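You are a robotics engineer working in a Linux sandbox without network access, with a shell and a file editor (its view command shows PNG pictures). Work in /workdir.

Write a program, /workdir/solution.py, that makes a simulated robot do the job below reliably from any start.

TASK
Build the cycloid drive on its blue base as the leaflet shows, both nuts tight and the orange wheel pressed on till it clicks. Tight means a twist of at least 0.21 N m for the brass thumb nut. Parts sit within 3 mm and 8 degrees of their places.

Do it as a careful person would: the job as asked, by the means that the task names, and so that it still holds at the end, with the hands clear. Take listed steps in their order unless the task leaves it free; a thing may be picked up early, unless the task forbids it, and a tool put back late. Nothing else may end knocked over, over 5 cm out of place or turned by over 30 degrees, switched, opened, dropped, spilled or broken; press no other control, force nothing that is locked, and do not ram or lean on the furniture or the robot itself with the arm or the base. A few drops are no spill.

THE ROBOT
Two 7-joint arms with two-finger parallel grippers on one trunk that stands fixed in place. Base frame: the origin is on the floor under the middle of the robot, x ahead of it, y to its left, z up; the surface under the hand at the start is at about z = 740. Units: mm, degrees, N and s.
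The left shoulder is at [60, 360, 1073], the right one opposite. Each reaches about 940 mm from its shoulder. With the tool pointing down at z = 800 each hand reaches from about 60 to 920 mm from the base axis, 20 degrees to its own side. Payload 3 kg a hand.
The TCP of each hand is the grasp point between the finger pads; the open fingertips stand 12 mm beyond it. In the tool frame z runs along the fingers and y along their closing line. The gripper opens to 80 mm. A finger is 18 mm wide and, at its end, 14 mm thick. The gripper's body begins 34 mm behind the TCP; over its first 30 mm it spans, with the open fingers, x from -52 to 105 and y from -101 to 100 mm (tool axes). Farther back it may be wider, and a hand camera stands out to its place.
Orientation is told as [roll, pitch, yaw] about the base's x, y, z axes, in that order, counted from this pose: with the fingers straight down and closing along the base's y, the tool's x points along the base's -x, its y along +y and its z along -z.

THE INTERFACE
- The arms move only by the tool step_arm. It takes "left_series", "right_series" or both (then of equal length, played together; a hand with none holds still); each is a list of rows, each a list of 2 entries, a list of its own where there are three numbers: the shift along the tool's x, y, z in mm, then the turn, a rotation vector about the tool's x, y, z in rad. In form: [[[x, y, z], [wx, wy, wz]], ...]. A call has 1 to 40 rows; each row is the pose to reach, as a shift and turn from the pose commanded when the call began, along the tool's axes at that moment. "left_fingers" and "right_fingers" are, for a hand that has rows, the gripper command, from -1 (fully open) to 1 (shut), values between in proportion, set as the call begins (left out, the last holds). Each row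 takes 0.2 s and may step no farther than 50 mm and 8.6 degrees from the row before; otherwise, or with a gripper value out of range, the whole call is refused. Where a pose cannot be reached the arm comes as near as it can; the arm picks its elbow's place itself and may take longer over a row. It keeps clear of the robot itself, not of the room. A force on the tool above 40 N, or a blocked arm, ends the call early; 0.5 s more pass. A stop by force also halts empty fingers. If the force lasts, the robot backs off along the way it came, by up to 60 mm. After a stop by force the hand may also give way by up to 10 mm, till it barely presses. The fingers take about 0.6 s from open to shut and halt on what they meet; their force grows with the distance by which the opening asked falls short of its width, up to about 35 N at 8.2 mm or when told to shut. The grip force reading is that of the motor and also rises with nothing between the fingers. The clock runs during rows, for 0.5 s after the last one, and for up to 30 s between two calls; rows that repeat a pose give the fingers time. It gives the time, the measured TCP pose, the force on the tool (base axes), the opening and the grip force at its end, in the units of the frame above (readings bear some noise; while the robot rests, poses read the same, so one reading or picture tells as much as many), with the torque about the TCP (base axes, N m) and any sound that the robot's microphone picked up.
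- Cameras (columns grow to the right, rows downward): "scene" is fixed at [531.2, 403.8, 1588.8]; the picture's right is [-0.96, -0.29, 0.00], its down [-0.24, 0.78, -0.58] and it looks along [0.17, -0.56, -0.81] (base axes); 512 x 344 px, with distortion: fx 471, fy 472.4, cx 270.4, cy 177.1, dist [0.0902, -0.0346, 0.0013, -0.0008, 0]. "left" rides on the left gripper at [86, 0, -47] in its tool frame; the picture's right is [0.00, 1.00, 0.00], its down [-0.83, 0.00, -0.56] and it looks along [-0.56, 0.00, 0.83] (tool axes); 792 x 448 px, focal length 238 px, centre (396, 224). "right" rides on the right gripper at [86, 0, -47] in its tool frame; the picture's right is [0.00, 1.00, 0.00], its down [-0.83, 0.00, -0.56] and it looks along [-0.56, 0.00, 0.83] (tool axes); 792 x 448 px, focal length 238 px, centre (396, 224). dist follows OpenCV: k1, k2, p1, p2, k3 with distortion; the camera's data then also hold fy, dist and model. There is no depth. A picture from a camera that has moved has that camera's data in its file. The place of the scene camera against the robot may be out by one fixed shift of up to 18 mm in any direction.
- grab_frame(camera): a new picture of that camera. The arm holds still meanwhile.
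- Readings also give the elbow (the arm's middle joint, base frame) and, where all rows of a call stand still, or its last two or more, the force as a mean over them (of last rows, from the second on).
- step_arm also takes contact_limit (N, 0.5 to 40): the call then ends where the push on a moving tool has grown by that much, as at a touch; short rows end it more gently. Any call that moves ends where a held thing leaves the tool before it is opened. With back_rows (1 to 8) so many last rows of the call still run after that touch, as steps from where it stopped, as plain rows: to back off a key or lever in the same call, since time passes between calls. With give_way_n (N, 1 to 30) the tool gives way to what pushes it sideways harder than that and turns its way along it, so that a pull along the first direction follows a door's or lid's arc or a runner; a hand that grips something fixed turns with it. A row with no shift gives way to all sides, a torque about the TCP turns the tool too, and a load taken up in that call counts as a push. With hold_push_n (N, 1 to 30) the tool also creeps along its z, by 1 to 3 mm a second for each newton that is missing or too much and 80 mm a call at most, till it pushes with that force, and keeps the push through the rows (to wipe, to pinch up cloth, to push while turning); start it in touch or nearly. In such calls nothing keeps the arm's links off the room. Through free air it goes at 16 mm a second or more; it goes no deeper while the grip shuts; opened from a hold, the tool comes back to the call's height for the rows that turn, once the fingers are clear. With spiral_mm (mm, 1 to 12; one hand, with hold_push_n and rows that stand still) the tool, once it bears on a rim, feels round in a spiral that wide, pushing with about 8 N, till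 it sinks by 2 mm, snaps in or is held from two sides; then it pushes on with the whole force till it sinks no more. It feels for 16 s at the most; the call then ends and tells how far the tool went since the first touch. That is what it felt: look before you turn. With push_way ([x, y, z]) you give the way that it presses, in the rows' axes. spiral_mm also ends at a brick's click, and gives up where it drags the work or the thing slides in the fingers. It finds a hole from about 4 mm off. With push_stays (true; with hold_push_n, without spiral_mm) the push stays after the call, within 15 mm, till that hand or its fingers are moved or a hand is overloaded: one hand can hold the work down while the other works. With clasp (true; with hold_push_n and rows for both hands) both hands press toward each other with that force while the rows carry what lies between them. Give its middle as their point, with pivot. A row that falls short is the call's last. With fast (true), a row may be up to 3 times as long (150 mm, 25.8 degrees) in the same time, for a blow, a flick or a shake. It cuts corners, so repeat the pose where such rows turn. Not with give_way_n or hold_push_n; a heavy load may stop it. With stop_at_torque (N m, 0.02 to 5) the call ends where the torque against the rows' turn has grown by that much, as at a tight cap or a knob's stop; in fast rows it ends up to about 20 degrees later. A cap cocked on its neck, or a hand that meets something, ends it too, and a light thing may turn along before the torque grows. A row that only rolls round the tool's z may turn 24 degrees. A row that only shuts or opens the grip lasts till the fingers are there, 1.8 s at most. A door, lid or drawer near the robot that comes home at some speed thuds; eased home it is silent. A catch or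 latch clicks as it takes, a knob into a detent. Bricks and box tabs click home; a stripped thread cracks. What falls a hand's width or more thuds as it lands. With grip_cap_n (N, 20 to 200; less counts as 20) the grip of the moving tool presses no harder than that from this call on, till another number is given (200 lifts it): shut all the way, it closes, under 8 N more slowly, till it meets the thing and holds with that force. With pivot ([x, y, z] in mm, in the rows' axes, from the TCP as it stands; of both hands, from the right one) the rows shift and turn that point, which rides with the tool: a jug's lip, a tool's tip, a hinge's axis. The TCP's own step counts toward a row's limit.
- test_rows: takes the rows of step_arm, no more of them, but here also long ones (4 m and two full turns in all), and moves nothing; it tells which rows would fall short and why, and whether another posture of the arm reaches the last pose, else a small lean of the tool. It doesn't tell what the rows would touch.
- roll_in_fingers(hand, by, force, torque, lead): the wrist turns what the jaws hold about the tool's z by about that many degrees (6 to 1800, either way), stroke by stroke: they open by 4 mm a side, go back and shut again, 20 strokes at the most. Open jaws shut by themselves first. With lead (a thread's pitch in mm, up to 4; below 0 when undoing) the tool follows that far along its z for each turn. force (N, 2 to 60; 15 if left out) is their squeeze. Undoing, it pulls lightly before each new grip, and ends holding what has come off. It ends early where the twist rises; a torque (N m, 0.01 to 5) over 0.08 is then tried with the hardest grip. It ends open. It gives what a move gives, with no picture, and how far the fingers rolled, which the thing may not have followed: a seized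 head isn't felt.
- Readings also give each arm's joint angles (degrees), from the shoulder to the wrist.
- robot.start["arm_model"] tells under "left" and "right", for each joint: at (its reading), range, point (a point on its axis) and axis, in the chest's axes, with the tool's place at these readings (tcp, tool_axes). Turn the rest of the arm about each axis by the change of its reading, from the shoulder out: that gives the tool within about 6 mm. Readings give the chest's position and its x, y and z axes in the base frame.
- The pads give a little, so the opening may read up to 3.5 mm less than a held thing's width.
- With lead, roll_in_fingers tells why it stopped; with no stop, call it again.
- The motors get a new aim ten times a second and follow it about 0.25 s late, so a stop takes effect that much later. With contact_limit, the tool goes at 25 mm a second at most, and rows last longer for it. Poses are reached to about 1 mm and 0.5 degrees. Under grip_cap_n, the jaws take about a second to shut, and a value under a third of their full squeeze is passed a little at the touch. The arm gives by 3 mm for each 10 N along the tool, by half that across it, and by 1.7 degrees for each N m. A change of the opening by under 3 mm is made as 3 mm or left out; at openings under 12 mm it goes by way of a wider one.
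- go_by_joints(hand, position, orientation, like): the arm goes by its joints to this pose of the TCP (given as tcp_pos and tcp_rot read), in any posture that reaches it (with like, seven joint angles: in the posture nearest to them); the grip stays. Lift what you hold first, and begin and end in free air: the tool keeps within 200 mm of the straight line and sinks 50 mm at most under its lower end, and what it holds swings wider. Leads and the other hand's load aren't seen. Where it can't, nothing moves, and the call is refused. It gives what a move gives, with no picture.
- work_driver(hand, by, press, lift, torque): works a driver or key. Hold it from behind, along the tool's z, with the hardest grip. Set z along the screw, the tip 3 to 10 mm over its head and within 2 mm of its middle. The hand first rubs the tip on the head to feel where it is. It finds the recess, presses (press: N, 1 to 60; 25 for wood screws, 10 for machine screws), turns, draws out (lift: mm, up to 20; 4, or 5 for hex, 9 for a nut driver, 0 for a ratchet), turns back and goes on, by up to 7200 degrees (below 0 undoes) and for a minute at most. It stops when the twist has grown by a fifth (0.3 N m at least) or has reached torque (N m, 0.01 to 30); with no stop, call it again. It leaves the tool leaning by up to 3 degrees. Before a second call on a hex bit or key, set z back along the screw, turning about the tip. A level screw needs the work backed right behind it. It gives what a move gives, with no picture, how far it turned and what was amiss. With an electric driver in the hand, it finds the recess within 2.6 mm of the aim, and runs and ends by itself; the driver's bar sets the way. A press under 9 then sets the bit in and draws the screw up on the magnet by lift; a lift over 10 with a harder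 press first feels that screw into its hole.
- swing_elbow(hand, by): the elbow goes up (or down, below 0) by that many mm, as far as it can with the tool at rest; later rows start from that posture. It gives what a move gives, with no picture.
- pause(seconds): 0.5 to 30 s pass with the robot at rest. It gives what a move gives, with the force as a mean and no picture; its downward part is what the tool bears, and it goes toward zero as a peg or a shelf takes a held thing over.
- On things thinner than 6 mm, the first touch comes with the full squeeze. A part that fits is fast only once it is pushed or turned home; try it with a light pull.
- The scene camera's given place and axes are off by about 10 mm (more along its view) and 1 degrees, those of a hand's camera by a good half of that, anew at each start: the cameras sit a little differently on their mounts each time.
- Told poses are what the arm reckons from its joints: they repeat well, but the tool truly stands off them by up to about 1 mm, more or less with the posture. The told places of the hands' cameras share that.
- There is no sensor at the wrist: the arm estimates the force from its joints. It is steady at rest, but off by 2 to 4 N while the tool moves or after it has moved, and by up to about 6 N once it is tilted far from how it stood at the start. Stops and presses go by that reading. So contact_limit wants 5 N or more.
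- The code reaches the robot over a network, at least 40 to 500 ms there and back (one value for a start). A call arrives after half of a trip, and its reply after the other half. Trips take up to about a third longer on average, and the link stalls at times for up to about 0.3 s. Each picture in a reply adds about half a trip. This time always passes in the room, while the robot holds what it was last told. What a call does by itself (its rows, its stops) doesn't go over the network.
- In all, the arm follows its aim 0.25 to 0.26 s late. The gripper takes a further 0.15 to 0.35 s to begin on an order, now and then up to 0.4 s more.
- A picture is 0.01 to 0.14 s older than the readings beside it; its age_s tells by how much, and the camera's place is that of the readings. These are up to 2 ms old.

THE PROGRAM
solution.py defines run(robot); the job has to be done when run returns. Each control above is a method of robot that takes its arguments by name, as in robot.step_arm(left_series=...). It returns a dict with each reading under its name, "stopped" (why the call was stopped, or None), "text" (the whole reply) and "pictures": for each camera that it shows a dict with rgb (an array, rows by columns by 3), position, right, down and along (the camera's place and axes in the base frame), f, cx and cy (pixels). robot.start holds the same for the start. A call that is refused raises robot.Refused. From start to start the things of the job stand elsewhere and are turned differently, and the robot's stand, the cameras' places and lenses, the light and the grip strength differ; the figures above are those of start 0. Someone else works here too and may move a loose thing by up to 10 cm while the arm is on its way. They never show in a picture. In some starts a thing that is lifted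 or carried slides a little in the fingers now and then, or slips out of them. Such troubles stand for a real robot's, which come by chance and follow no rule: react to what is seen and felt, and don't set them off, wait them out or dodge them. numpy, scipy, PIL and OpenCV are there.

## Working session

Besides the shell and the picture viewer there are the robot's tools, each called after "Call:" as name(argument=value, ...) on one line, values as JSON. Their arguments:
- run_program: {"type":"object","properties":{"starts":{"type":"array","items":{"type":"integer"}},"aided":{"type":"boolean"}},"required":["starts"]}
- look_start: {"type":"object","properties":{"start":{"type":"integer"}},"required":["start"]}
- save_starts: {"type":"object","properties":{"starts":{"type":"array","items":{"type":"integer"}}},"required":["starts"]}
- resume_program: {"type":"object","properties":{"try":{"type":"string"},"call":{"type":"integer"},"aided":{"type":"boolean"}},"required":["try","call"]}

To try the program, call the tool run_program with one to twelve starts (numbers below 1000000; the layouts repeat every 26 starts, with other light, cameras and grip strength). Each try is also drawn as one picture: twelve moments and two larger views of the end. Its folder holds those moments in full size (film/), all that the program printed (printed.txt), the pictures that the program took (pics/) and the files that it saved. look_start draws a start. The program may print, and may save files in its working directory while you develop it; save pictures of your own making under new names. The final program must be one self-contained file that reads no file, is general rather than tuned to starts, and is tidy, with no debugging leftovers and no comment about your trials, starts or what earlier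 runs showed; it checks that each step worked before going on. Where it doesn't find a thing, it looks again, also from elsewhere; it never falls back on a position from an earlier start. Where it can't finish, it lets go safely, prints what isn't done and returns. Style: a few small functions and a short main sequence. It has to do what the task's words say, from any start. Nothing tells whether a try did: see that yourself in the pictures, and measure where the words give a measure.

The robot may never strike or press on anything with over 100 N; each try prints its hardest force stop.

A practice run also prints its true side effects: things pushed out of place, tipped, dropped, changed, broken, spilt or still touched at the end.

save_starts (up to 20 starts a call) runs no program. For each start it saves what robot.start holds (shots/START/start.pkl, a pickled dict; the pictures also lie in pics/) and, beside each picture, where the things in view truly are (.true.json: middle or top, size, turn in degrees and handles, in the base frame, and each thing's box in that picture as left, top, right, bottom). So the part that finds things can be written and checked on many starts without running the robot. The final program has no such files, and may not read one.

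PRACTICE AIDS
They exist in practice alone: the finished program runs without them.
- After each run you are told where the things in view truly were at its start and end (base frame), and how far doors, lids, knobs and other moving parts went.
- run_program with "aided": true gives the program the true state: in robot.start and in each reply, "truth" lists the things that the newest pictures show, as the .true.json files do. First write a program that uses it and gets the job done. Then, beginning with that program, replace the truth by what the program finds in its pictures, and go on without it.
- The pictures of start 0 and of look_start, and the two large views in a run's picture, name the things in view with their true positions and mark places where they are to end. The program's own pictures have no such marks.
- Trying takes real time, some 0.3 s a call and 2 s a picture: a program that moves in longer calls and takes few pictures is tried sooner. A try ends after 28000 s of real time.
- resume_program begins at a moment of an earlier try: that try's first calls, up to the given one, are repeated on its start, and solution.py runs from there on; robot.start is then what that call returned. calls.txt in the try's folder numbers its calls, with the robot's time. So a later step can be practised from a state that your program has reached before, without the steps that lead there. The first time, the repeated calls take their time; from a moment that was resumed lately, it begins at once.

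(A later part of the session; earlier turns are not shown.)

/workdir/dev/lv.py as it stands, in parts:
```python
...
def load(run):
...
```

Call:
run_program(starts=[116,117,118,119,120,121,122,123,124,125,126,127])

```text
start 116: the program ran to its end; ended at 839 s after 504 calls; force stops 0; side effects: none; picture: runs/034_start116/film.png
truly, at the start (base frame, mm): ring roller middle [845.0, 65.0, 755.0], turned -90.0 degrees; ring roller middle [845.0, 13.0, 755.0], turned -90.0 degrees; ring roller middle [845.0, -39.0, 755.0], turned -90.0 degrees; ring roller middle [793.0, 65.0, 755.0], turned -90.0 degrees; ring roller middle [793.0, 13.0, 755.0], turned -90.0 degrees; ring roller middle [793.0, -39.0, 755.0], turned -90.0 degrees; bridge spacer middle [735.0, 65.0, 759.0], turned -90.0 degrees; bridge spacer middle [735.0, 13.0, 759.0], turned -90.0 degrees; eccentric cam middle [735.0, -39.0, 755.0], turned -90.0 degrees; cam bearing middle [635.0, 60.0, 754.0], turned 180.0 degrees; lobed disc middle [843.0, -361.0, 755.0], turned -122.0 degrees; output hub middle [709.0, -331.0, 771.0], turned -96.0 degrees; bearing bridge middle [640.0, -175.0, 760.0], turned -90.0 degrees; top bearing middle [699.0, -213.0, 751.0], turned -33.0 degrees; brass thumb nut middle [630.0, 0.0, 753.0], turned 180.0 degrees; brass thumb nut middle [670.0, -50.0, 753.0], turned 180.0 degrees
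truly, at the end (base frame, mm): ring roller middle [745.0, -169.0, 805.0], turned -68.0 degrees; ring roller middle [764.0, -211.0, 805.0], turned -39.0 degrees; ring roller middle [773.0, -131.0, 805.0], turned -77.0 degrees; bridge spacer middle [784.0, -243.0, 809.0], turned -153.0 degrees; bridge spacer middle [799.0, -104.0, 809.0], turned -104.0 degrees; lobed disc middle [794.0, -176.0, 805.0], turned -22.0 degrees; output hub middle [791.0, -173.0, 823.0], turned -166.0 degrees; bearing bridge middle [791.0, -174.0, 825.0], turned -96.0 degrees; top bearing middle [791.0, -174.0, 829.0], turned -36.0 degrees; brass thumb nut middle [798.0, -104.0, 837.0], turned -101.0 degrees; output wheel middle [791.0, -173.0, 844.0], turned -58.0 degrees; yellow wiping cloth middle [637.0, -577.0, 758.0], its own corners [[712.0, -525.0, 745.0], [578.0, -519.0, 745.0], [574.0, -632.0, 745.0], [696.0, -636.0, 745.0]], 30% lying open; blue t-shirt middle [722.0, 279.0, 756.0], its own corners (two of the hem, then the upper outer ends) [[564.0, 375.0, 763.0], [870.0, 415.0, 765.0], [878.0, 243.0, 768.0], [564.0, 232.0, 781.0]], the middle of its top edge [717.0, 147.0, 766.0], 45% lying open; shirt basket middle [720.0, 280.0, 765.0], turned -90.0 degrees; green wiping cloth middle [780.0, -574.0, 760.0], its own corners [[831.0, -496.0, 745.0], [712.0, -497.0, 745.0], [710.0, -648.0, 750.0], [845.0, -634.0, 745.0]], 32% lying open; cloth tray middle [775.0, -570.0, 755.0], turned -90.0 degrees
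The nut bore a twist of 0.29 N m.
The nut bore a twist of 0.44 N m.
The drive is built.

start 117: the program ran to its end; ended at 815 s after 486 calls; force stops 0; side effects: none; picture: runs/034_start117/film.png
truly, at the start (base frame, mm): ring roller middle [845.0, -35.0, 755.0], turned -90.0 degrees; ring roller middle [845.0, -87.0, 755.0], turned -90.0 degrees; ring roller middle [845.0, -139.0, 755.0], turned -90.0 degrees; ring roller middle [793.0, -35.0, 755.0], turned -90.0 degrees; ring roller middle [793.0, -87.0, 755.0], turned -90.0 degrees; ring roller middle [793.0, -139.0, 755.0], turned -90.0 degrees; bridge spacer middle [735.0, -35.0, 759.0], turned -90.0 degrees; bridge spacer middle [735.0, -87.0, 759.0], turned -90.0 degrees; eccentric cam middle [735.0, -139.0, 755.0], turned -90.0 degrees; cam bearing middle [635.0, -40.0, 754.0], turned 180.0 degrees; lobed disc middle [840.0, -449.0, 755.0], turned -113.0 degrees; output hub middle [726.0, -514.0, 771.0], turned 46.0 degrees; bearing bridge middle [640.0, -275.0, 760.0], turned -90.0 degrees; top bearing middle [653.0, -395.0, 751.0], turned 75.0 degrees; brass thumb nut middle [630.0, -100.0, 753.0], turned 180.0 degrees; brass thumb nut middle [670.0, -150.0, 753.0], turned 180.0 degrees
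truly, at the end (base frame, mm): ring roller middle [745.0, -272.0, 805.0], turned -120.0 degrees; ring roller middle [765.0, -313.0, 805.0], turned -36.0 degrees; ring roller middle [769.0, -233.0, 805.0], turned -114.0 degrees; ring roller middle [812.0, -315.0, 805.0], turned -66.0 degrees; ring roller middle [814.0, -235.0, 805.0], turned -39.0 degrees; ring roller middle [836.0, -275.0, 805.0], turned -129.0 degrees; bridge spacer middle [788.0, -344.0, 809.0], turned -96.0 degrees; bridge spacer middle [793.0, -204.0, 809.0], turned -91.0 degrees; eccentric cam middle [794.0, -274.0, 805.0], turned -93.0 degrees; cam bearing middle [794.0, -274.0, 804.0], turned -117.0 degrees; lobed disc middle [792.0, -276.0, 805.0], turned -25.0 degrees; output hub middle [791.0, -274.0, 823.0], turned -28.0 degrees; bearing bridge middle [791.0, -274.0, 825.0], turned -92.0 degrees; top bearing middle [791.0, -274.0, 829.0], turned 141.0 degrees; brass thumb nut middle [787.0, -344.0, 837.0], turned -79.0 degrees; brass thumb nut middle [793.0, -204.0, 837.0], turned -90.0 degrees
The nut bore a twist of 0.33 N m.
The nut bore a twist of 0.36 N m.
The drive is built.

start 118: the program ran to its end; ended at 415 s after 269 calls; force stops 0; side effects: none; picture: runs/034_start118/film.png
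truly, at the start (base frame, mm): ring roller middle [845.0, 65.0, 755.0], turned -90.0 degrees; ring roller middle [845.0, 13.0, 755.0], turned -90.0 degrees; ring roller middle [845.0, -39.0, 755.0], turned -90.0 degrees; ring roller middle [793.0, 65.0, 755.0], turned -90.0 degrees; ring roller middle [793.0, 13.0, 755.0], turned -90.0 degrees; ring roller middle [793.0, -39.0, 755.0], turned -90.0 degrees; bridge spacer middle [735.0, 65.0, 759.0], turned -90.0 degrees; bridge spacer middle [735.0, 13.0, 759.0], turned -90.0 degrees; eccentric cam middle [735.0, -39.0, 755.0], turned -90.0 degrees; cam bearing middle [635.0, 60.0, 754.0], turned 180.0 degrees; lobed disc middle [818.0, -376.0, 755.0], turned -75.0 degrees; output hub middle [717.0, -417.0, 771.0], turned -9.0 degrees; bearing bridge middle [640.0, -175.0, 760.0], turned -90.0 degrees; top bearing middle [600.0, -307.0, 751.0], turned 140.0 degrees; brass thumb nut middle [630.0, 0.0, 753.0], turned 180.0 degrees; brass thumb nut middle [670.0, -50.0, 753.0], turned 180.0 degrees
truly, at the end (base frame, mm): ring roller middle [744.0, -176.0, 805.0], turned -62.0 degrees; ring roller middle [767.0, -215.0, 805.0], turned -32.0 degrees; ring roller middle [767.0, -136.0, 805.0], turned 142.0 degrees; ring roller middle [813.0, -215.0, 805.0], turned -103.0 degrees; ring roller middle [813.0, -135.0, 805.0], turned 30.0 degrees; ring roller middle [836.0, -175.0, 805.0], turned -132.0 degrees; bridge spacer middle [735.0, 65.0, 759.0], turned -90.0 degrees; bridge spacer middle [735.0, 13.0, 759.0], turned -90.0 degrees; eccentric cam middle [793.0, -176.0, 805.0], turned -100.0 degrees; cam bearing middle [794.0, -176.0, 804.0], turned 111.0 degrees; lobed disc middle [794.0, -179.0, 805.0],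 turned -14.0 degrees; output hub middle [743.0, -454.0, 769.0], turned 11.0 degrees; bearing bridge middle [640.0, -175.0, 760.0], turned -90.0 degrees; top bearing middle [600.0, -307.0, 751.0], turned 140.0 degrees; brass thumb nut middle [630.0, 0.0, 753.0], turned 180.0 degrees; brass thumb nut middle [670.0, -50.0, 753.0], turned 180.0 degrees
Trying again: the hub left the fingers.
Stopped: no hub is to be found where a hand can take it. Not done: bridge, hub, wheel, top bearing, nut, spacer.

start 119: the program ran to its end; ended at 904 s after 604 calls; force stops 0; side effects: none; picture: runs/034_start119/film.png
truly, at the start (base frame, mm): ring roller middle [845.0, 165.0, 755.0], turned -90.0 degrees; ring roller middle [845.0, 113.0, 755.0], turned -90.0 degrees; ring roller middle [845.0, 61.0, 755.0], turned -90.0 degrees; ring roller middle [793.0, 165.0, 755.0], turned -90.0 degrees; ring roller middle [793.0, 113.0, 755.0], turned -90.0 degrees; ring roller middle [793.0, 61.0, 755.0], turned -90.0 degrees; bridge spacer middle [735.0, 165.0, 759.0], turned -90.0 degrees; bridge spacer middle [735.0, 113.0, 759.0], turned -90.0 degrees; eccentric cam middle [735.0, 61.0, 755.0], turned -90.0 degrees; cam bearing middle [635.0, 160.0, 754.0], turned 180.0 degrees; lobed disc middle [817.0, -243.0, 755.0], turned 60.0 degrees; output hub middle [706.0, -257.0, 771.0], turned 97.0 degrees; bearing bridge middle [640.0, -75.0, 760.0], turned -90.0 degrees; top bearing middle [668.0, -331.0, 751.0], turned 62.0 degrees; brass thumb nut middle [630.0, 100.0, 753.0], turned 180.0 degrees; brass thumb nut middle [670.0, 50.0, 753.0], turned 180.0 degrees
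truly, at the end (base frame, mm): ring roller middle [746.0, -71.0, 805.0], turned -88.0 degrees; ring roller middle [766.0, -113.0, 805.0], turned 106.0 degrees; ring roller middle [772.0, -34.0, 805.0], turned -96.0 degrees; ring roller middle [817.0, -37.0, 805.0], turned -15.0 degrees; ring roller middle [837.0, -78.0, 805.0], turned 41.0 degrees; bridge spacer middle [786.0, -145.0, 809.0], turned -116.0 degrees; bridge spacer middle [797.0, -5.0, 809.0], turned -29.0 degrees; lobed disc middle [796.0, -76.0, 805.0], turned 50.0 degrees; output hub middle [792.0, -75.0, 823.0], turned 123.0 degrees; bearing bridge middle [792.0, -75.0, 825.0], turned -95.0 degrees; top bearing middle [792.0, -75.0, 829.0], turned 132.0 degrees; brass thumb nut middle [786.0, -144.0, 837.0], turned -87.0 degrees; brass thumb nut middle [797.0, -5.0, 837.0], turned -137.0 degrees; output wheel middle [792.0, -75.0, 844.0], turned -78.0 degrees; yellow wiping cloth middle [637.0, -477.0, 758.0], its own corners [[713.0, -425.0, 745.0], [578.0, -419.0, 745.0], [574.0, -532.0, 745.0], [696.0, -536.0, 745.0]], 30% lying open; blue t-shirt middle [722.0, 379.0, 756.0], its own corners (two of the hem, then the upper outer ends) [[564.0, 475.0, 763.0], [870.0, 515.0, 765.0], [878.0, 343.0, 768.0], [564.0, 332.0, 781.0]], the middle of its top edge [717.0, 247.0, 766.0], 45% lying open
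The nut bore a twist of 0.38 N m.
The nut bore a twist of 0.46 N m.
The drive is built.

start 120: the program ran to its end; ended at 707 s after 466 calls; force stops 0; side effects: none; picture: runs/034_start120/film.png
truly, at the start (base frame, mm): ring roller middle [845.0, -35.0, 755.0], turned -90.0 degrees; ring roller middle [845.0, -87.0, 755.0], turned -90.0 degrees; ring roller middle [845.0, -139.0, 755.0], turned -90.0 degrees; ring roller middle [793.0, -35.0, 755.0], turned -90.0 degrees; ring roller middle [793.0, -87.0, 755.0], turned -90.0 degrees; ring roller middle [793.0, -139.0, 755.0], turned -90.0 degrees; bridge spacer middle [735.0, -35.0, 759.0], turned -90.0 degrees; bridge spacer middle [735.0, -87.0, 759.0], turned -90.0 degrees; eccentric cam middle [735.0, -139.0, 755.0], turned -90.0 degrees; cam bearing middle [635.0, -40.0, 754.0], turned 180.0 degrees; lobed disc middle [804.0, -491.0, 755.0], turned -3.0 degrees; output hub middle [717.0, -475.0, 771.0], turned -90.0 degrees; bearing bridge middle [640.0, -275.0, 760.0], turned -90.0 degrees; top bearing middle [635.0, -410.0, 751.0], turned 180.0 degrees; brass thumb nut middle [630.0, -100.0, 753.0], turned 180.0 degrees; brass thumb nut middle [670.0, -150.0, 753.0], turned 180.0 degrees
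truly, at the end (base frame, mm): ring roller middle [744.0, -274.0, 805.0], turned -117.0 degrees; ring roller middle [766.0, -314.0, 805.0], turned -33.0 degrees; ring roller middle [767.0, -234.0, 805.0], turned -32.0 degrees; ring roller middle [812.0, -314.0, 805.0], turned -65.0 degrees; ring roller middle [812.0, -234.0, 805.0], turned -61.0 degrees; ring roller middle [835.0, -274.0, 805.0], turned -127.0 degrees; bridge spacer middle [789.0, -343.0, 809.0], turned -92.0 degrees; bridge spacer middle [791.0, -204.0, 809.0], turned -47.0 degrees; eccentric cam middle [793.0, -275.0, 805.0], turned -97.0 degrees; cam bearing middle [793.0, -275.0, 804.0], turned -112.0 degrees; lobed disc middle [792.0, -277.0, 805.0], turned -16.0 degrees; output hub middle [790.0, -274.0, 823.0], turned -89.0 degrees; bearing bridge middle [790.0, -274.0, 825.0], turned -91.0 degrees; top bearing middle [790.0, -274.0, 829.0], turned -126.0 degrees; brass thumb nut middle [789.0, -344.0, 837.0], turned -82.0 degrees; brass thumb nut middle [790.0, -204.0, 837.0], turned -87.0 degrees
Trying again: the fingers did not shut on the roller.
The nut bore a twist of 0.50 N m.
The nut bore a twist of 0.30 N m.
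The drive is built.

start 121: the program ran to its end; ended at 890 s after 502 calls; force stops 0; side effects: none; picture: runs/034_start121/film.png
truly, at the start (base frame, mm): ring roller middle [845.0, 65.0, 755.0], turned -90.0 degrees; ring roller middle [845.0, 13.0, 755.0], turned -90.0 degrees; ring roller middle [845.0, -39.0, 755.0], turned -90.0 degrees; ring roller middle [793.0, 65.0, 755.0], turned -90.0 degrees; ring roller middle [793.0, 13.0, 755.0], turned -90.0 degrees; ring roller middle [793.0, -39.0, 755.0], turned -90.0 degrees; bridge spacer middle [735.0, 65.0, 759.0], turned -90.0 degrees; bridge spacer middle [735.0, 13.0, 759.0], turned -90.0 degrees; eccentric cam middle [735.0, -39.0, 755.0], turned -90.0 degrees; cam bearing middle [635.0, 60.0, 754.0], turned 180.0 degrees; lobed disc middle [844.0, -406.0, 755.0], turned 38.0 degrees; output hub middle [718.0, -329.0, 771.0], turned -74.0 degrees; bearing bridge middle [640.0, -175.0, 760.0], turned -90.0 degrees; top bearing middle [798.0, -306.0, 751.0], turned -24.0 degrees; brass thumb nut middle [630.0, 0.0, 753.0], turned 180.0 degrees; brass thumb nut middle [670.0, -50.0, 753.0], turned 180.0 degrees
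truly, at the end (base frame, mm): ring roller middle [743.0, -175.0, 805.0], turned -63.0 degrees; ring roller middle [766.0, -215.0, 805.0], turned 139.0 degrees; ring roller middle [765.0, -135.0, 805.0], turned 118.0 degrees; ring roller middle [834.0, -174.0, 805.0], turned -130.0 degrees; bridge spacer middle [790.0, -244.0, 809.0], turned -110.0 degrees; bridge spacer middle [788.0, -104.0, 809.0], turned -29.0 degrees; lobed disc middle [794.0, -174.0, 805.0], turned 126.0 degrees; output hub middle [789.0, -175.0, 823.0], turned -90.0 degrees; bearing bridge middle [789.0, -175.0, 825.0], turned -90.0 degrees; top bearing middle [789.0, -175.0, 829.0], turned -82.0 degrees; brass thumb nut middle [789.0, -245.0, 837.0], turned -87.0 degrees; brass thumb nut middle [788.0, -105.0, 837.0], turned -89.0 degrees; output wheel middle [789.0, -175.0, 844.0], turned -170.0 degrees; yellow wiping cloth middle [637.0, -577.0, 758.0], its own corners [[712.0, -525.0, 745.0], [578.0, -519.0, 745.0], [574.0, -632.0, 745.0], [696.0, -636.0, 745.0]], 30% lying open; blue t-shirt middle [722.0, 279.0, 756.0], its own corners (two of the hem, then the upper outer ends) [[564.0, 375.0, 763.0], [870.0, 415.0, 765.0], [878.0, 243.0, 768.0], [564.0, 232.0, 781.0]], the middle of its top edge [717.0, 147.0, 766.0], 45% lying open; shirt basket middle [720.0, 280.0, 765.0], turned -90.0 degrees
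The nut bore a twist of 0.41 N m.
The nut bore a twist of 0.49 N m.
The drive is built.

start 122: the program ran to its end; ended at 791 s after 521 calls; force stops 0; side effects: none; picture: runs/034_start122/film.png
truly, at the start (base frame, mm): ring roller middle [845.0, 115.0, 755.0], turned -90.0 degrees; ring roller middle [845.0, 63.0, 755.0], turned -90.0 degrees; ring roller middle [845.0, 11.0, 755.0], turned -90.0 degrees; ring roller middle [793.0, 115.0, 755.0], turned -90.0 degrees; ring roller middle [793.0, 63.0, 755.0], turned -90.0 degrees; ring roller middle [793.0, 11.0, 755.0], turned -90.0 degrees; bridge spacer middle [735.0, 115.0, 759.0], turned -90.0 degrees; bridge spacer middle [735.0, 63.0, 759.0], turned -90.0 degrees; eccentric cam middle [735.0, 11.0, 755.0], turned -90.0 degrees; cam bearing middle [635.0, 110.0, 754.0], turned 180.0 degrees; lobed disc middle [818.0, -326.0, 755.0], turned -75.0 degrees; output hub middle [717.0, -325.0, 771.0], turned -90.0 degrees; bearing bridge middle [640.0, -125.0, 760.0], turned -90.0 degrees; top bearing middle [696.0, -220.0, 751.0], turned -82.0 degrees; brass thumb nut middle [630.0, 50.0, 753.0], turned 180.0 degrees; brass thumb nut middle [670.0, 0.0, 753.0], turned 180.0 degrees
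truly, at the end (base frame, mm): ring roller middle [743.0, -127.0, 805.0], turned 13.0 degrees; ring roller middle [767.0, -166.0, 805.0], turned -164.0 degrees; ring roller middle [813.0, -165.0, 805.0], turned -44.0 degrees; ring roller middle [765.0, -87.0, 805.0], turned -88.0 degrees; ring roller middle [811.0, -86.0, 805.0], turned 84.0 degrees; ring roller middle [835.0, -125.0, 805.0], turned -139.0 degrees; bridge spacer middle [791.0, -196.0, 809.0], turned -61.0 degrees; bridge spacer middle [787.0, -57.0, 809.0], turned -48.0 degrees; lobed disc middle [792.0, -129.0, 805.0], turned -15.0 degrees; output hub middle [790.0, -126.0, 823.0], turned -88.0 degrees; bearing bridge middle [789.0, -127.0, 825.0], turned -89.0 degrees; top bearing middle [790.0, -126.0, 829.0], turned -79.0 degrees; brass thumb nut middle [790.0, -196.0, 837.0], turned -83.0 degrees; brass thumb nut middle [787.0, -56.0, 837.0], turned -88.0 degrees; output wheel middle [790.0, -126.0, 844.0], turned 178.0 degrees; yellow wiping cloth middle [637.0, -527.0, 758.0], its own corners [[713.0, -475.0, 745.0], [578.0, -469.0, 745.0], [574.0, -582.0, 745.0], [696.0, -586.0, 745.0]], 30% lying open
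The nut bore a twist of 0.55 N m.
The nut bore a twist of 0.45 N m.
The drive is built.

start 123: the program ran to its end; ended at 725 s after 446 calls; force stops 0; side effects: none; picture: runs/034_start123/film.png
truly, at the start (base frame, mm): ring roller middle [845.0, -35.0, 755.0], turned -90.0 degrees; ring roller middle [845.0, -87.0, 755.0], turned -90.0 degrees; ring roller middle [845.0, -139.0, 755.0], turned -90.0 degrees; ring roller middle [793.0, -35.0, 755.0], turned -90.0 degrees; ring roller middle [793.0, -87.0, 755.0], turned -90.0 degrees; ring roller middle [793.0, -139.0, 755.0], turned -90.0 degrees; bridge spacer middle [735.0, -35.0, 759.0], turned -90.0 degrees; bridge spacer middle [735.0, -87.0, 759.0], turned -90.0 degrees; eccentric cam middle [735.0, -139.0, 755.0], turned -90.0 degrees; cam bearing middle [635.0, -40.0, 754.0], turned 180.0 degrees; lobed disc middle [818.0, -476.0, 755.0], turned -75.0 degrees; output hub middle [717.0, -475.0, 771.0], turned -90.0 degrees; bearing bridge middle [640.0, -275.0, 760.0], turned -90.0 degrees; top bearing middle [623.0, -396.0, 751.0], turned -171.0 degrees; brass thumb nut middle [630.0, -100.0, 753.0], turned 180.0 degrees; brass thumb nut middle [670.0, -150.0, 753.0], turned 180.0 degrees
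truly, at the end (base frame, mm): ring roller middle [744.0, -275.0, 805.0], turned -118.0 degrees; ring roller middle [767.0, -315.0, 805.0], turned -29.0 degrees; ring roller middle [766.0, -235.0, 805.0], turned -114.0 degrees; ring roller middle [812.0, -314.0, 805.0], turned -69.0 degrees; ring roller middle [812.0, -235.0, 805.0], turned -37.0 degrees; ring roller middle [835.0, -275.0, 805.0], turned -125.0 degrees; bridge spacer middle [790.0, -345.0, 809.0], turned -94.0 degrees; bridge spacer middle [789.0, -206.0, 809.0], turned -90.0 degrees; eccentric cam middle [793.0, -275.0, 805.0], turned -89.0 degrees; cam bearing middle [793.0, -275.0, 804.0], turned -116.0 degrees; lobed disc middle [790.0, -275.0, 805.0], turned -90.0 degrees; output hub middle [790.0, -275.0, 823.0], turned -89.0 degrees; bearing bridge middle [790.0, -276.0, 825.0], turned -90.0 degrees; top bearing middle [790.0, -275.0, 829.0], turned -145.0 degrees; brass thumb nut middle [790.0, -345.0, 837.0], turned -82.0 degrees; brass thumb nut middle [789.0, -205.0, 837.0], turned -89.0 degrees
The nut bore a twist of 0.45 N m.
The nut bore a twist of 0.37 N m.
The drive is built.

start 124: the program ran to its end; ended at 882 s after 506 calls; force stops 0; side effects: none; picture: runs/034_start124/film.png
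truly, at the start (base frame, mm): ring roller middle [845.0, 65.0, 755.0], turned -90.0 degrees; ring roller middle [845.0, 13.0, 755.0], turned -90.0 degrees; ring roller middle [845.0, -39.0, 755.0], turned -90.0 degrees; ring roller middle [793.0, 65.0, 755.0], turned -90.0 degrees; ring roller middle [793.0, 13.0, 755.0], turned -90.0 degrees; ring roller middle [793.0, -39.0, 755.0], turned -90.0 degrees; bridge spacer middle [735.0, 65.0, 759.0], turned -90.0 degrees; bridge spacer middle [735.0, 13.0, 759.0], turned -90.0 degrees; eccentric cam middle [735.0, -39.0, 755.0], turned -90.0 degrees; cam bearing middle [635.0, 60.0, 754.0], turned 180.0 degrees; lobed disc middle [846.0, -332.0, 755.0], turned 66.0 degrees; output hub middle [717.0, -375.0, 771.0], turned -90.0 degrees; bearing bridge middle [640.0, -175.0, 760.0], turned -90.0 degrees; top bearing middle [635.0, -310.0, 751.0], turned 180.0 degrees; brass thumb nut middle [630.0, 0.0, 753.0], turned 180.0 degrees; brass thumb nut middle [670.0, -50.0, 753.0], turned 180.0 degrees
truly, at the end (base frame, mm): ring roller middle [743.0, -175.0, 805.0], turned -68.0 degrees; ring roller middle [767.0, -214.0, 805.0], turned 143.0 degrees; ring roller middle [812.0, -213.0, 805.0], turned -176.0 degrees; ring roller middle [765.0, -135.0, 805.0], turned 71.0 degrees; ring roller middle [811.0, -134.0, 805.0], turned -17.0 degrees; ring roller middle [835.0, -174.0, 805.0], turned -124.0 degrees; bridge spacer middle [790.0, -244.0, 809.0], turned -86.0 degrees; bridge spacer middle [788.0, -104.0, 809.0], turned -46.0 degrees; lobed disc middle [792.0, -176.0, 805.0], turned -15.0 degrees; output hub middle [789.0, -174.0, 823.0], turned -87.0 degrees; bearing bridge middle [789.0, -174.0, 825.0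], turned -89.0 degrees; top bearing middle [789.0, -174.0, 829.0], turned 155.0 degrees; brass thumb nut middle [790.0, -244.0, 837.0], turned -86.0 degrees; brass thumb nut middle [787.0, -104.0, 837.0], turned -105.0 degrees; output wheel middle [789.0, -174.0, 844.0], turned 74.0 degrees; yellow wiping cloth middle [637.0, -577.0, 758.0], its own corners [[712.0, -525.0, 745.0], [578.0, -519.0, 745.0], [574.0, -632.0, 745.0], [696.0, -636.0, 745.0]], 30% lying open
The nut bore a twist of 0.54 N m.
The nut bore a twist of 0.49 N m.
The drive is built.

start 125: the program ran to its end; ended at 873 s after 515 calls; force stops 0; side effects: none; picture: runs/034_start125/film.png
truly, at the start (base frame, mm): ring roller middle [845.0, 115.0, 755.0], turned -90.0 degrees; ring roller middle [845.0, 63.0, 755.0], turned -90.0 degrees; ring roller middle [845.0, 11.0, 755.0], turned -90.0 degrees; ring roller middle [793.0, 115.0, 755.0], turned -90.0 degrees; ring roller middle [793.0, 63.0, 755.0], turned -90.0 degrees; ring roller middle [793.0, 11.0, 755.0], turned -90.0 degrees; bridge spacer middle [735.0, 115.0, 759.0], turned -90.0 degrees; bridge spacer middle [735.0, 63.0, 759.0], turned -90.0 degrees; eccentric cam middle [735.0, 11.0, 755.0], turned -90.0 degrees; cam bearing middle [635.0, 110.0, 754.0], turned 180.0 degrees; lobed disc middle [818.0, -326.0, 755.0], turned -75.0 degrees; output hub middle [717.0, -325.0, 771.0], turned -90.0 degrees; bearing bridge middle [640.0, -125.0, 760.0], turned -90.0 degrees; top bearing middle [635.0, -260.0, 751.0], turned 180.0 degrees; brass thumb nut middle [630.0, 50.0, 753.0], turned 180.0 degrees; brass thumb nut middle [670.0, 0.0, 753.0], turned 180.0 degrees
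truly, at the end (base frame, mm): ring roller middle [743.0, -127.0, 805.0], turned 19.0 degrees; ring roller middle [767.0, -166.0, 805.0], turned -170.0 degrees; ring roller middle [813.0, -165.0, 805.0], turned -45.0 degrees; ring roller middle [765.0, -86.0, 805.0], turned -88.0 degrees; ring roller middle [811.0, -85.0, 805.0], turned 127.0 degrees; ring roller middle [835.0, -125.0, 805.0], turned -139.0 degrees; bridge spacer middle [790.0, -195.0, 809.0], turned -66.0 degrees; bridge spacer middle [788.0, -56.0, 809.0], turned 9.0 degrees; lobed disc middle [791.0, -125.0, 805.0], turned -90.0 degrees; output hub middle [789.0, -126.0, 823.0], turned -90.0 degrees; bearing bridge middle [789.0, -125.0, 825.0], turned -89.0 degrees; top bearing middle [789.0, -125.0, 829.0], turned 180.0 degrees; brass thumb nut middle [790.0, -196.0, 837.0], turned -81.0 degrees; brass thumb nut middle [787.0, -56.0, 837.0], turned -93.0 degrees; output wheel middle [789.0, -126.0, 844.0], turned -90.0 degrees; yellow wiping cloth middle [637.0, -527.0, 758.0], its own corners [[713.0, -475.0, 745.0], [578.0, -469.0, 745.0], [574.0, -582.0, 745.0], [696.0, -586.0, 745.0]], 30% lying open
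The nut bore a twist of 0.39 N m.
The nut bore a twist of 0.51 N m.
The drive is built.

start 126: the program ran to its end; ended at 571 s after 300 calls; force stops 0; side effects: none; picture: runs/034_start126/film.png
truly, at the start (base frame, mm): ring roller middle [845.0, 115.0, 755.0], turned -90.0 degrees; ring roller middle [845.0, 63.0, 755.0], turned -90.0 degrees; ring roller middle [845.0, 11.0, 755.0], turned -90.0 degrees; ring roller middle [793.0, 115.0, 755.0], turned -90.0 degrees; ring roller middle [793.0, 63.0, 755.0], turned -90.0 degrees; ring roller middle [793.0, 11.0, 755.0], turned -90.0 degrees; bridge spacer middle [735.0, 115.0, 759.0], turned -90.0 degrees; bridge spacer middle [735.0, 63.0, 759.0], turned -90.0 degrees; eccentric cam middle [735.0, 11.0, 755.0], turned -90.0 degrees; cam bearing middle [635.0, 110.0, 754.0], turned 180.0 degrees; lobed disc middle [829.0, -277.0, 755.0], turned -57.0 degrees; output hub middle [717.0, -325.0, 771.0], turned -90.0 degrees; bearing bridge middle [640.0, -125.0, 760.0], turned -90.0 degrees; top bearing middle [823.0, -387.0, 751.0], turned -23.0 degrees; brass thumb nut middle [630.0, 50.0, 753.0], turned 180.0 degrees; brass thumb nut middle [670.0, 0.0, 753.0], turned 180.0 degrees
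truly, at the end (base frame, mm): ring roller middle [744.0, -125.0, 805.0], turned 19.0 degrees; ring roller middle [768.0, -165.0, 805.0], turned -173.0 degrees; ring roller middle [813.0, -165.0, 805.0], turned -18.0 degrees; ring roller middle [767.0, -85.0, 805.0], turned -89.0 degrees; ring roller middle [813.0, -85.0, 805.0], turned 159.0 degrees; ring roller middle [837.0, -125.0, 805.0], turned -141.0 degrees; bridge spacer middle [735.0, 115.0, 759.0], turned -90.0 degrees; bridge spacer middle [735.0, 63.0, 759.0], turned -90.0 degrees; eccentric cam middle [794.0, -125.0, 805.0], turned -88.0 degrees; cam bearing middle [794.0, -125.0, 804.0], turned 108.0 degrees; lobed disc middle [793.0, -124.0, 805.0], turned -92.0 degrees; output hub middle [695.0, -427.0, 767.0], turned 66.0 degrees; bearing bridge middle [640.0, -125.0, 760.0], turned -90.0 degrees; top bearing middle [823.0, -387.0, 751.0], turned -23.0 degrees; brass thumb nut middle [630.0, 50.0, 753.0], turned 180.0 degrees; brass thumb nut middle [670.0, 0.0, 753.0], turned 180.0 degrees
Trying again: the hub left the fingers.
Trying again: the hub left the fingers.
Stopped: no hub is to be found where a hand can take it. Not done: bridge, hub, wheel, top bearing, nut, spacer.

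start 127: the program ran to its end; ended at 730 s after 489 calls; force stops 0; side effects: none; picture: runs/034_start127/film.png
truly, at the start (base frame, mm): ring roller middle [845.0, 65.0, 755.0], turned -90.0 degrees; ring roller middle [845.0, 13.0, 755.0], turned -90.0 degrees; ring roller middle [845.0, -39.0, 755.0], turned -90.0 degrees; ring roller middle [793.0, 65.0, 755.0], turned -90.0 degrees; ring roller middle [793.0, 13.0, 755.0], turned -90.0 degrees; ring roller middle [793.0, -39.0, 755.0], turned -90.0 degrees; bridge spacer middle [735.0, 65.0, 759.0], turned -90.0 degrees; bridge spacer middle [735.0, 13.0, 759.0], turned -90.0 degrees; eccentric cam middle [735.0, -39.0, 755.0], turned -90.0 degrees; cam bearing middle [635.0, 60.0, 754.0], turned 180.0 degrees; lobed disc middle [818.0, -349.0, 755.0], turned 12.0 degrees; output hub middle [683.0, -316.0, 771.0], turned 99.0 degrees; bearing bridge middle [640.0, -175.0, 760.0], turned -90.0 degrees; top bearing middle [697.0, -205.0, 751.0], turned -98.0 degrees; brass thumb nut middle [630.0, 0.0, 753.0], turned 180.0 degrees; brass thumb nut middle [670.0, -50.0, 753.0], turned 180.0 degrees
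truly, at the end (base frame, mm): ring roller middle [742.0, -174.0, 805.0], turned -65.0 degrees; ring roller middle [763.0, -215.0, 805.0], turned -44.0 degrees; ring roller middle [767.0, -135.0, 805.0], turned 121.0 degrees; ring roller middle [833.0, -178.0, 805.0], turned -135.0 degrees; bridge spacer middle [784.0, -246.0, 809.0], turned -150.0 degrees; bridge spacer middle [791.0, -106.0, 809.0], turned -101.0 degrees; lobed disc middle [790.0, -179.0, 805.0], turned -19.0 degrees; output hub middle [788.0, -176.0, 823.0], turned 52.0 degrees; bearing bridge middle [788.0, -176.0, 825.0], turned -93.0 degrees; top bearing middle [788.0, -176.0, 829.0], turned -96.0 degrees; brass thumb nut middle [784.0, -246.0, 837.0], turned -86.0 degrees; brass thumb nut middle [791.0, -106.0, 837.0], turned -99.0 degrees; output wheel middle [788.0, -176.0, 844.0], turned -90.0 degrees; yellow wiping cloth middle [637.0, -577.0, 758.0], its own corners [[712.0, -525.0, 745.0], [578.0, -519.0, 745.0], [574.0, -632.0, 745.0], [696.0, -636.0, 745.0]], 30% lying open; blue t-shirt middle [722.0, 279.0, 756.0], its own corners (two of the hem, then the upper outer ends) [[564.0, 375.0, 763.0], [870.0, 415.0, 765.0], [878.0, 243.0, 768.0], [564.0, 232.0, 781.0]], the middle of its top edge [717.0, 147.0, 766.0], 45% lying open; shirt basket middle [720.0, 280.0, 765.0], turned -90.0 degrees
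The nut bore a twist of 0.43 N m.
The nut bore a twist of 0.43 N m.
The drive is built.
```

```bash
cd /workdir; for s in 118 126; do echo == $s; wc -l runs/034_start$s/calls.txt; ls runs/034_start$s/pics/*.png | wc -l; done; sed -n 205,240p runs/034_start118/calls.txt | cut -c1-170; grep -l "hub left" runs/*/printed.txt
```

```text
== 118
269 runs/034_start118/calls.txt
67
== 126
300 runs/034_start126/calls.txt
73
205 318.0 s step_arm
206 319.6 s step_arm
207 321.9 s step_arm
208 322.0 s grab_frame
209 324.0 s step_arm
210 326.2 s step_arm
211 327.5 s step_arm
212 329.2 s step_arm
213 329.3 s grab_frame
214 331.3 s step_arm
215 332.8 s step_arm
216 332.9 s grab_frame
217 335.3 s step_arm
218 337.4 s step_arm
219 338.6 s step_arm
220 339.9 s step_arm
221 340.0 s grab_frame
222 341.4 s step_arm
223 343.1 s step_arm
224 344.3 s step_arm
225 346.0 s step_arm
226 346.1 s grab_frame
227 349.2 s step_arm
228 349.3 s grab_frame
229 351.9 s step_arm
230 352.0 s grab_frame
231 355.1 s step_arm
232 355.2 s grab_frame
233 358.4 s step_arm
234 358.5 s grab_frame
235 363.0 s step_arm
236 363.2 s grab_frame
237 366.2 s step_arm
238 366.4 s grab_frame
239 370.1 s step_arm
240 370.3 s grab_frame
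runs/026_start82/printed.txt
runs/034_start118/printed.txt
runs/034_start126/printed.txt
```

View /workdir/runs/034_start118/film.png

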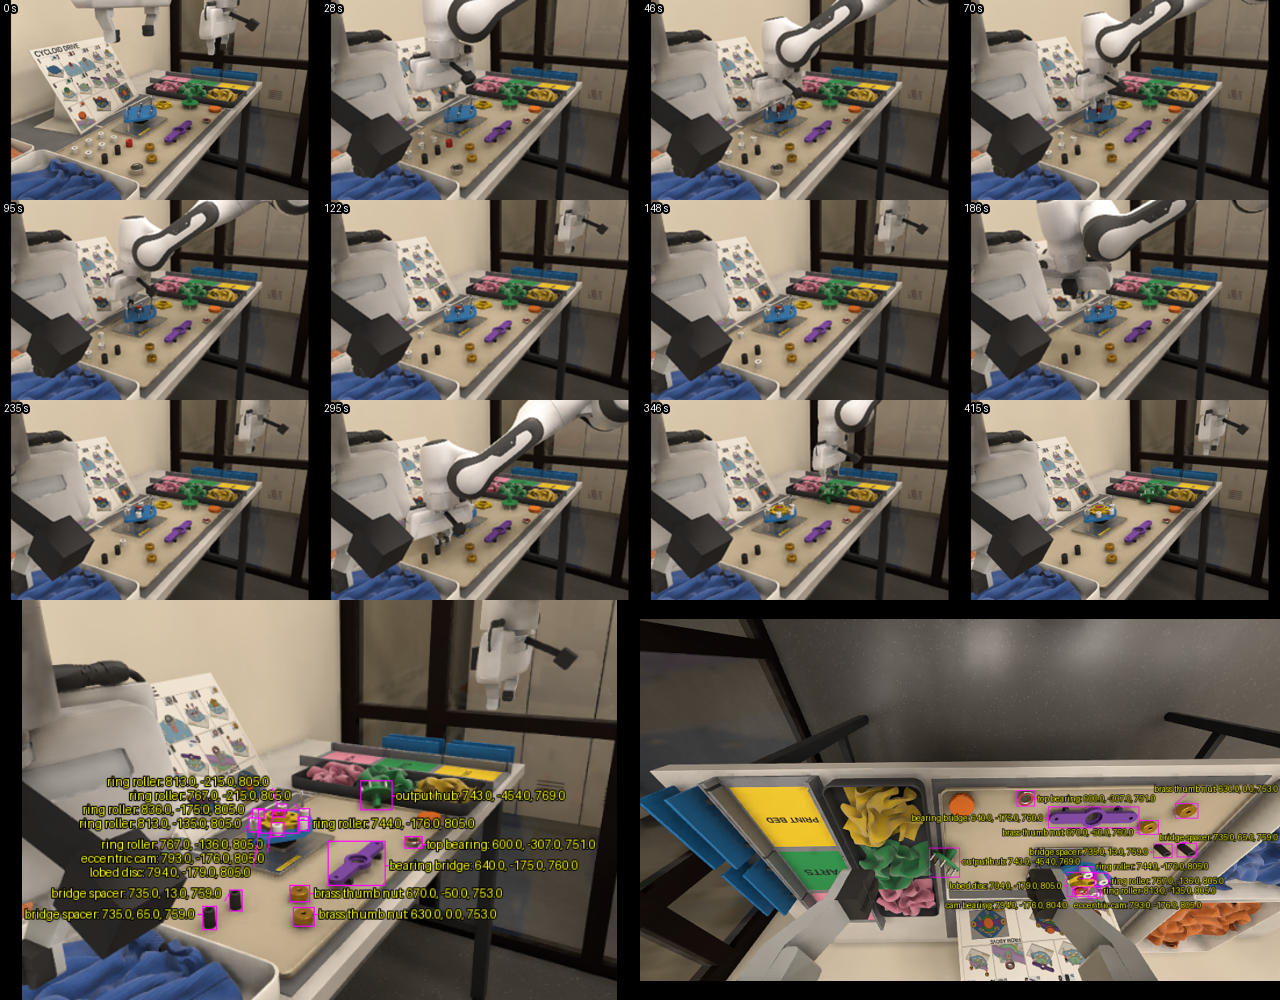

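```bash
cd /workdir; python - <<'E'
import glob,re,json
from PIL import Image
import numpy as np
def pics(run):
    F=[f for f in sorted(glob.glob(f'runs/{run}/pics/*.png'),key=lambda f:int(f.split('/')[-1].split('_')[0])) if '/000_' not in f]
    C=[l.split()[:2] for l in open(f'runs/{run}/calls.txt') if 'grab_frame' in l]
    return list(zip(C,F))
for r in('034_start118','034_start126'):
    P=pics(r); print(r,[(i,c[0],f.split('/')[-1][:-4],np.round(json.load(open(f[:-3]+'json'))['position']).astype(int).tolist()) for i,(c,f) in enumerate(P) if i>38 and i<56])
E
```

```text
034_start118 [(39, '213', '249_right', [751, -251, 949]), (40, '216', '252_right', [645, -463, 896]), (41, '221', '257_right', [643, -462, 873]), (42, '226', '263_right', [595, -337, 950]), (43, '228', '265_right', [594, -17, 950]), (44, '230', '267_right', [539, -177, 950]), (45, '232', '269_right', [766, -408, 949]), (46, '234', '271_right', [722, 48, 950]), (47, '236', '273_right', [881, -342, 950]), (48, '238', '276_right', [848, -41, 950]), (49, '240', '278_right', [689, -176, 949]), (50, '242', '280_right', [754, -81, 950]), (51, '244', '282_right', [755, -270, 949]), (52, '246', '284_right', [884, -210, 950]), (53, '248', '286_right', [595, -337, 949]), (54, '250', '288_right', [593, -17, 949]), (55, '252', '291_right', [539, -178, 949])]
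034_start126 [(39, '218', '257_right', [659, -125, 949]), (40, '221', '260_right', [755, -239, 878]), (41, '227', '267_right', [752, -50, 950]), (42, '232', '272_right', [754, -49, 950]), (43, '235', '275_right', [647, -276, 897]), (44, '243', '284_right', [596, -286, 949]), (45, '245', '286_right', [596, 34, 950]), (46, '248', '289_right', [650, -280, 897]), (47, '253', '295_right', [650, -280, 874]), (48, '257', '299_right', [597, -286, 949]), (49, '259', '301_right', [595, 34, 949]), (50, '261', '303_right', [541, -126, 950]), (51, '263', '305_right', [769, -357, 950]), (52, '265', '307_right', [724, 99, 950]), (53, '267', '310_right', [882, -291, 950]), (54, '269', '312_right', [850, 9, 950]), (55, '271', '314_right', [690, -124, 949])]
```

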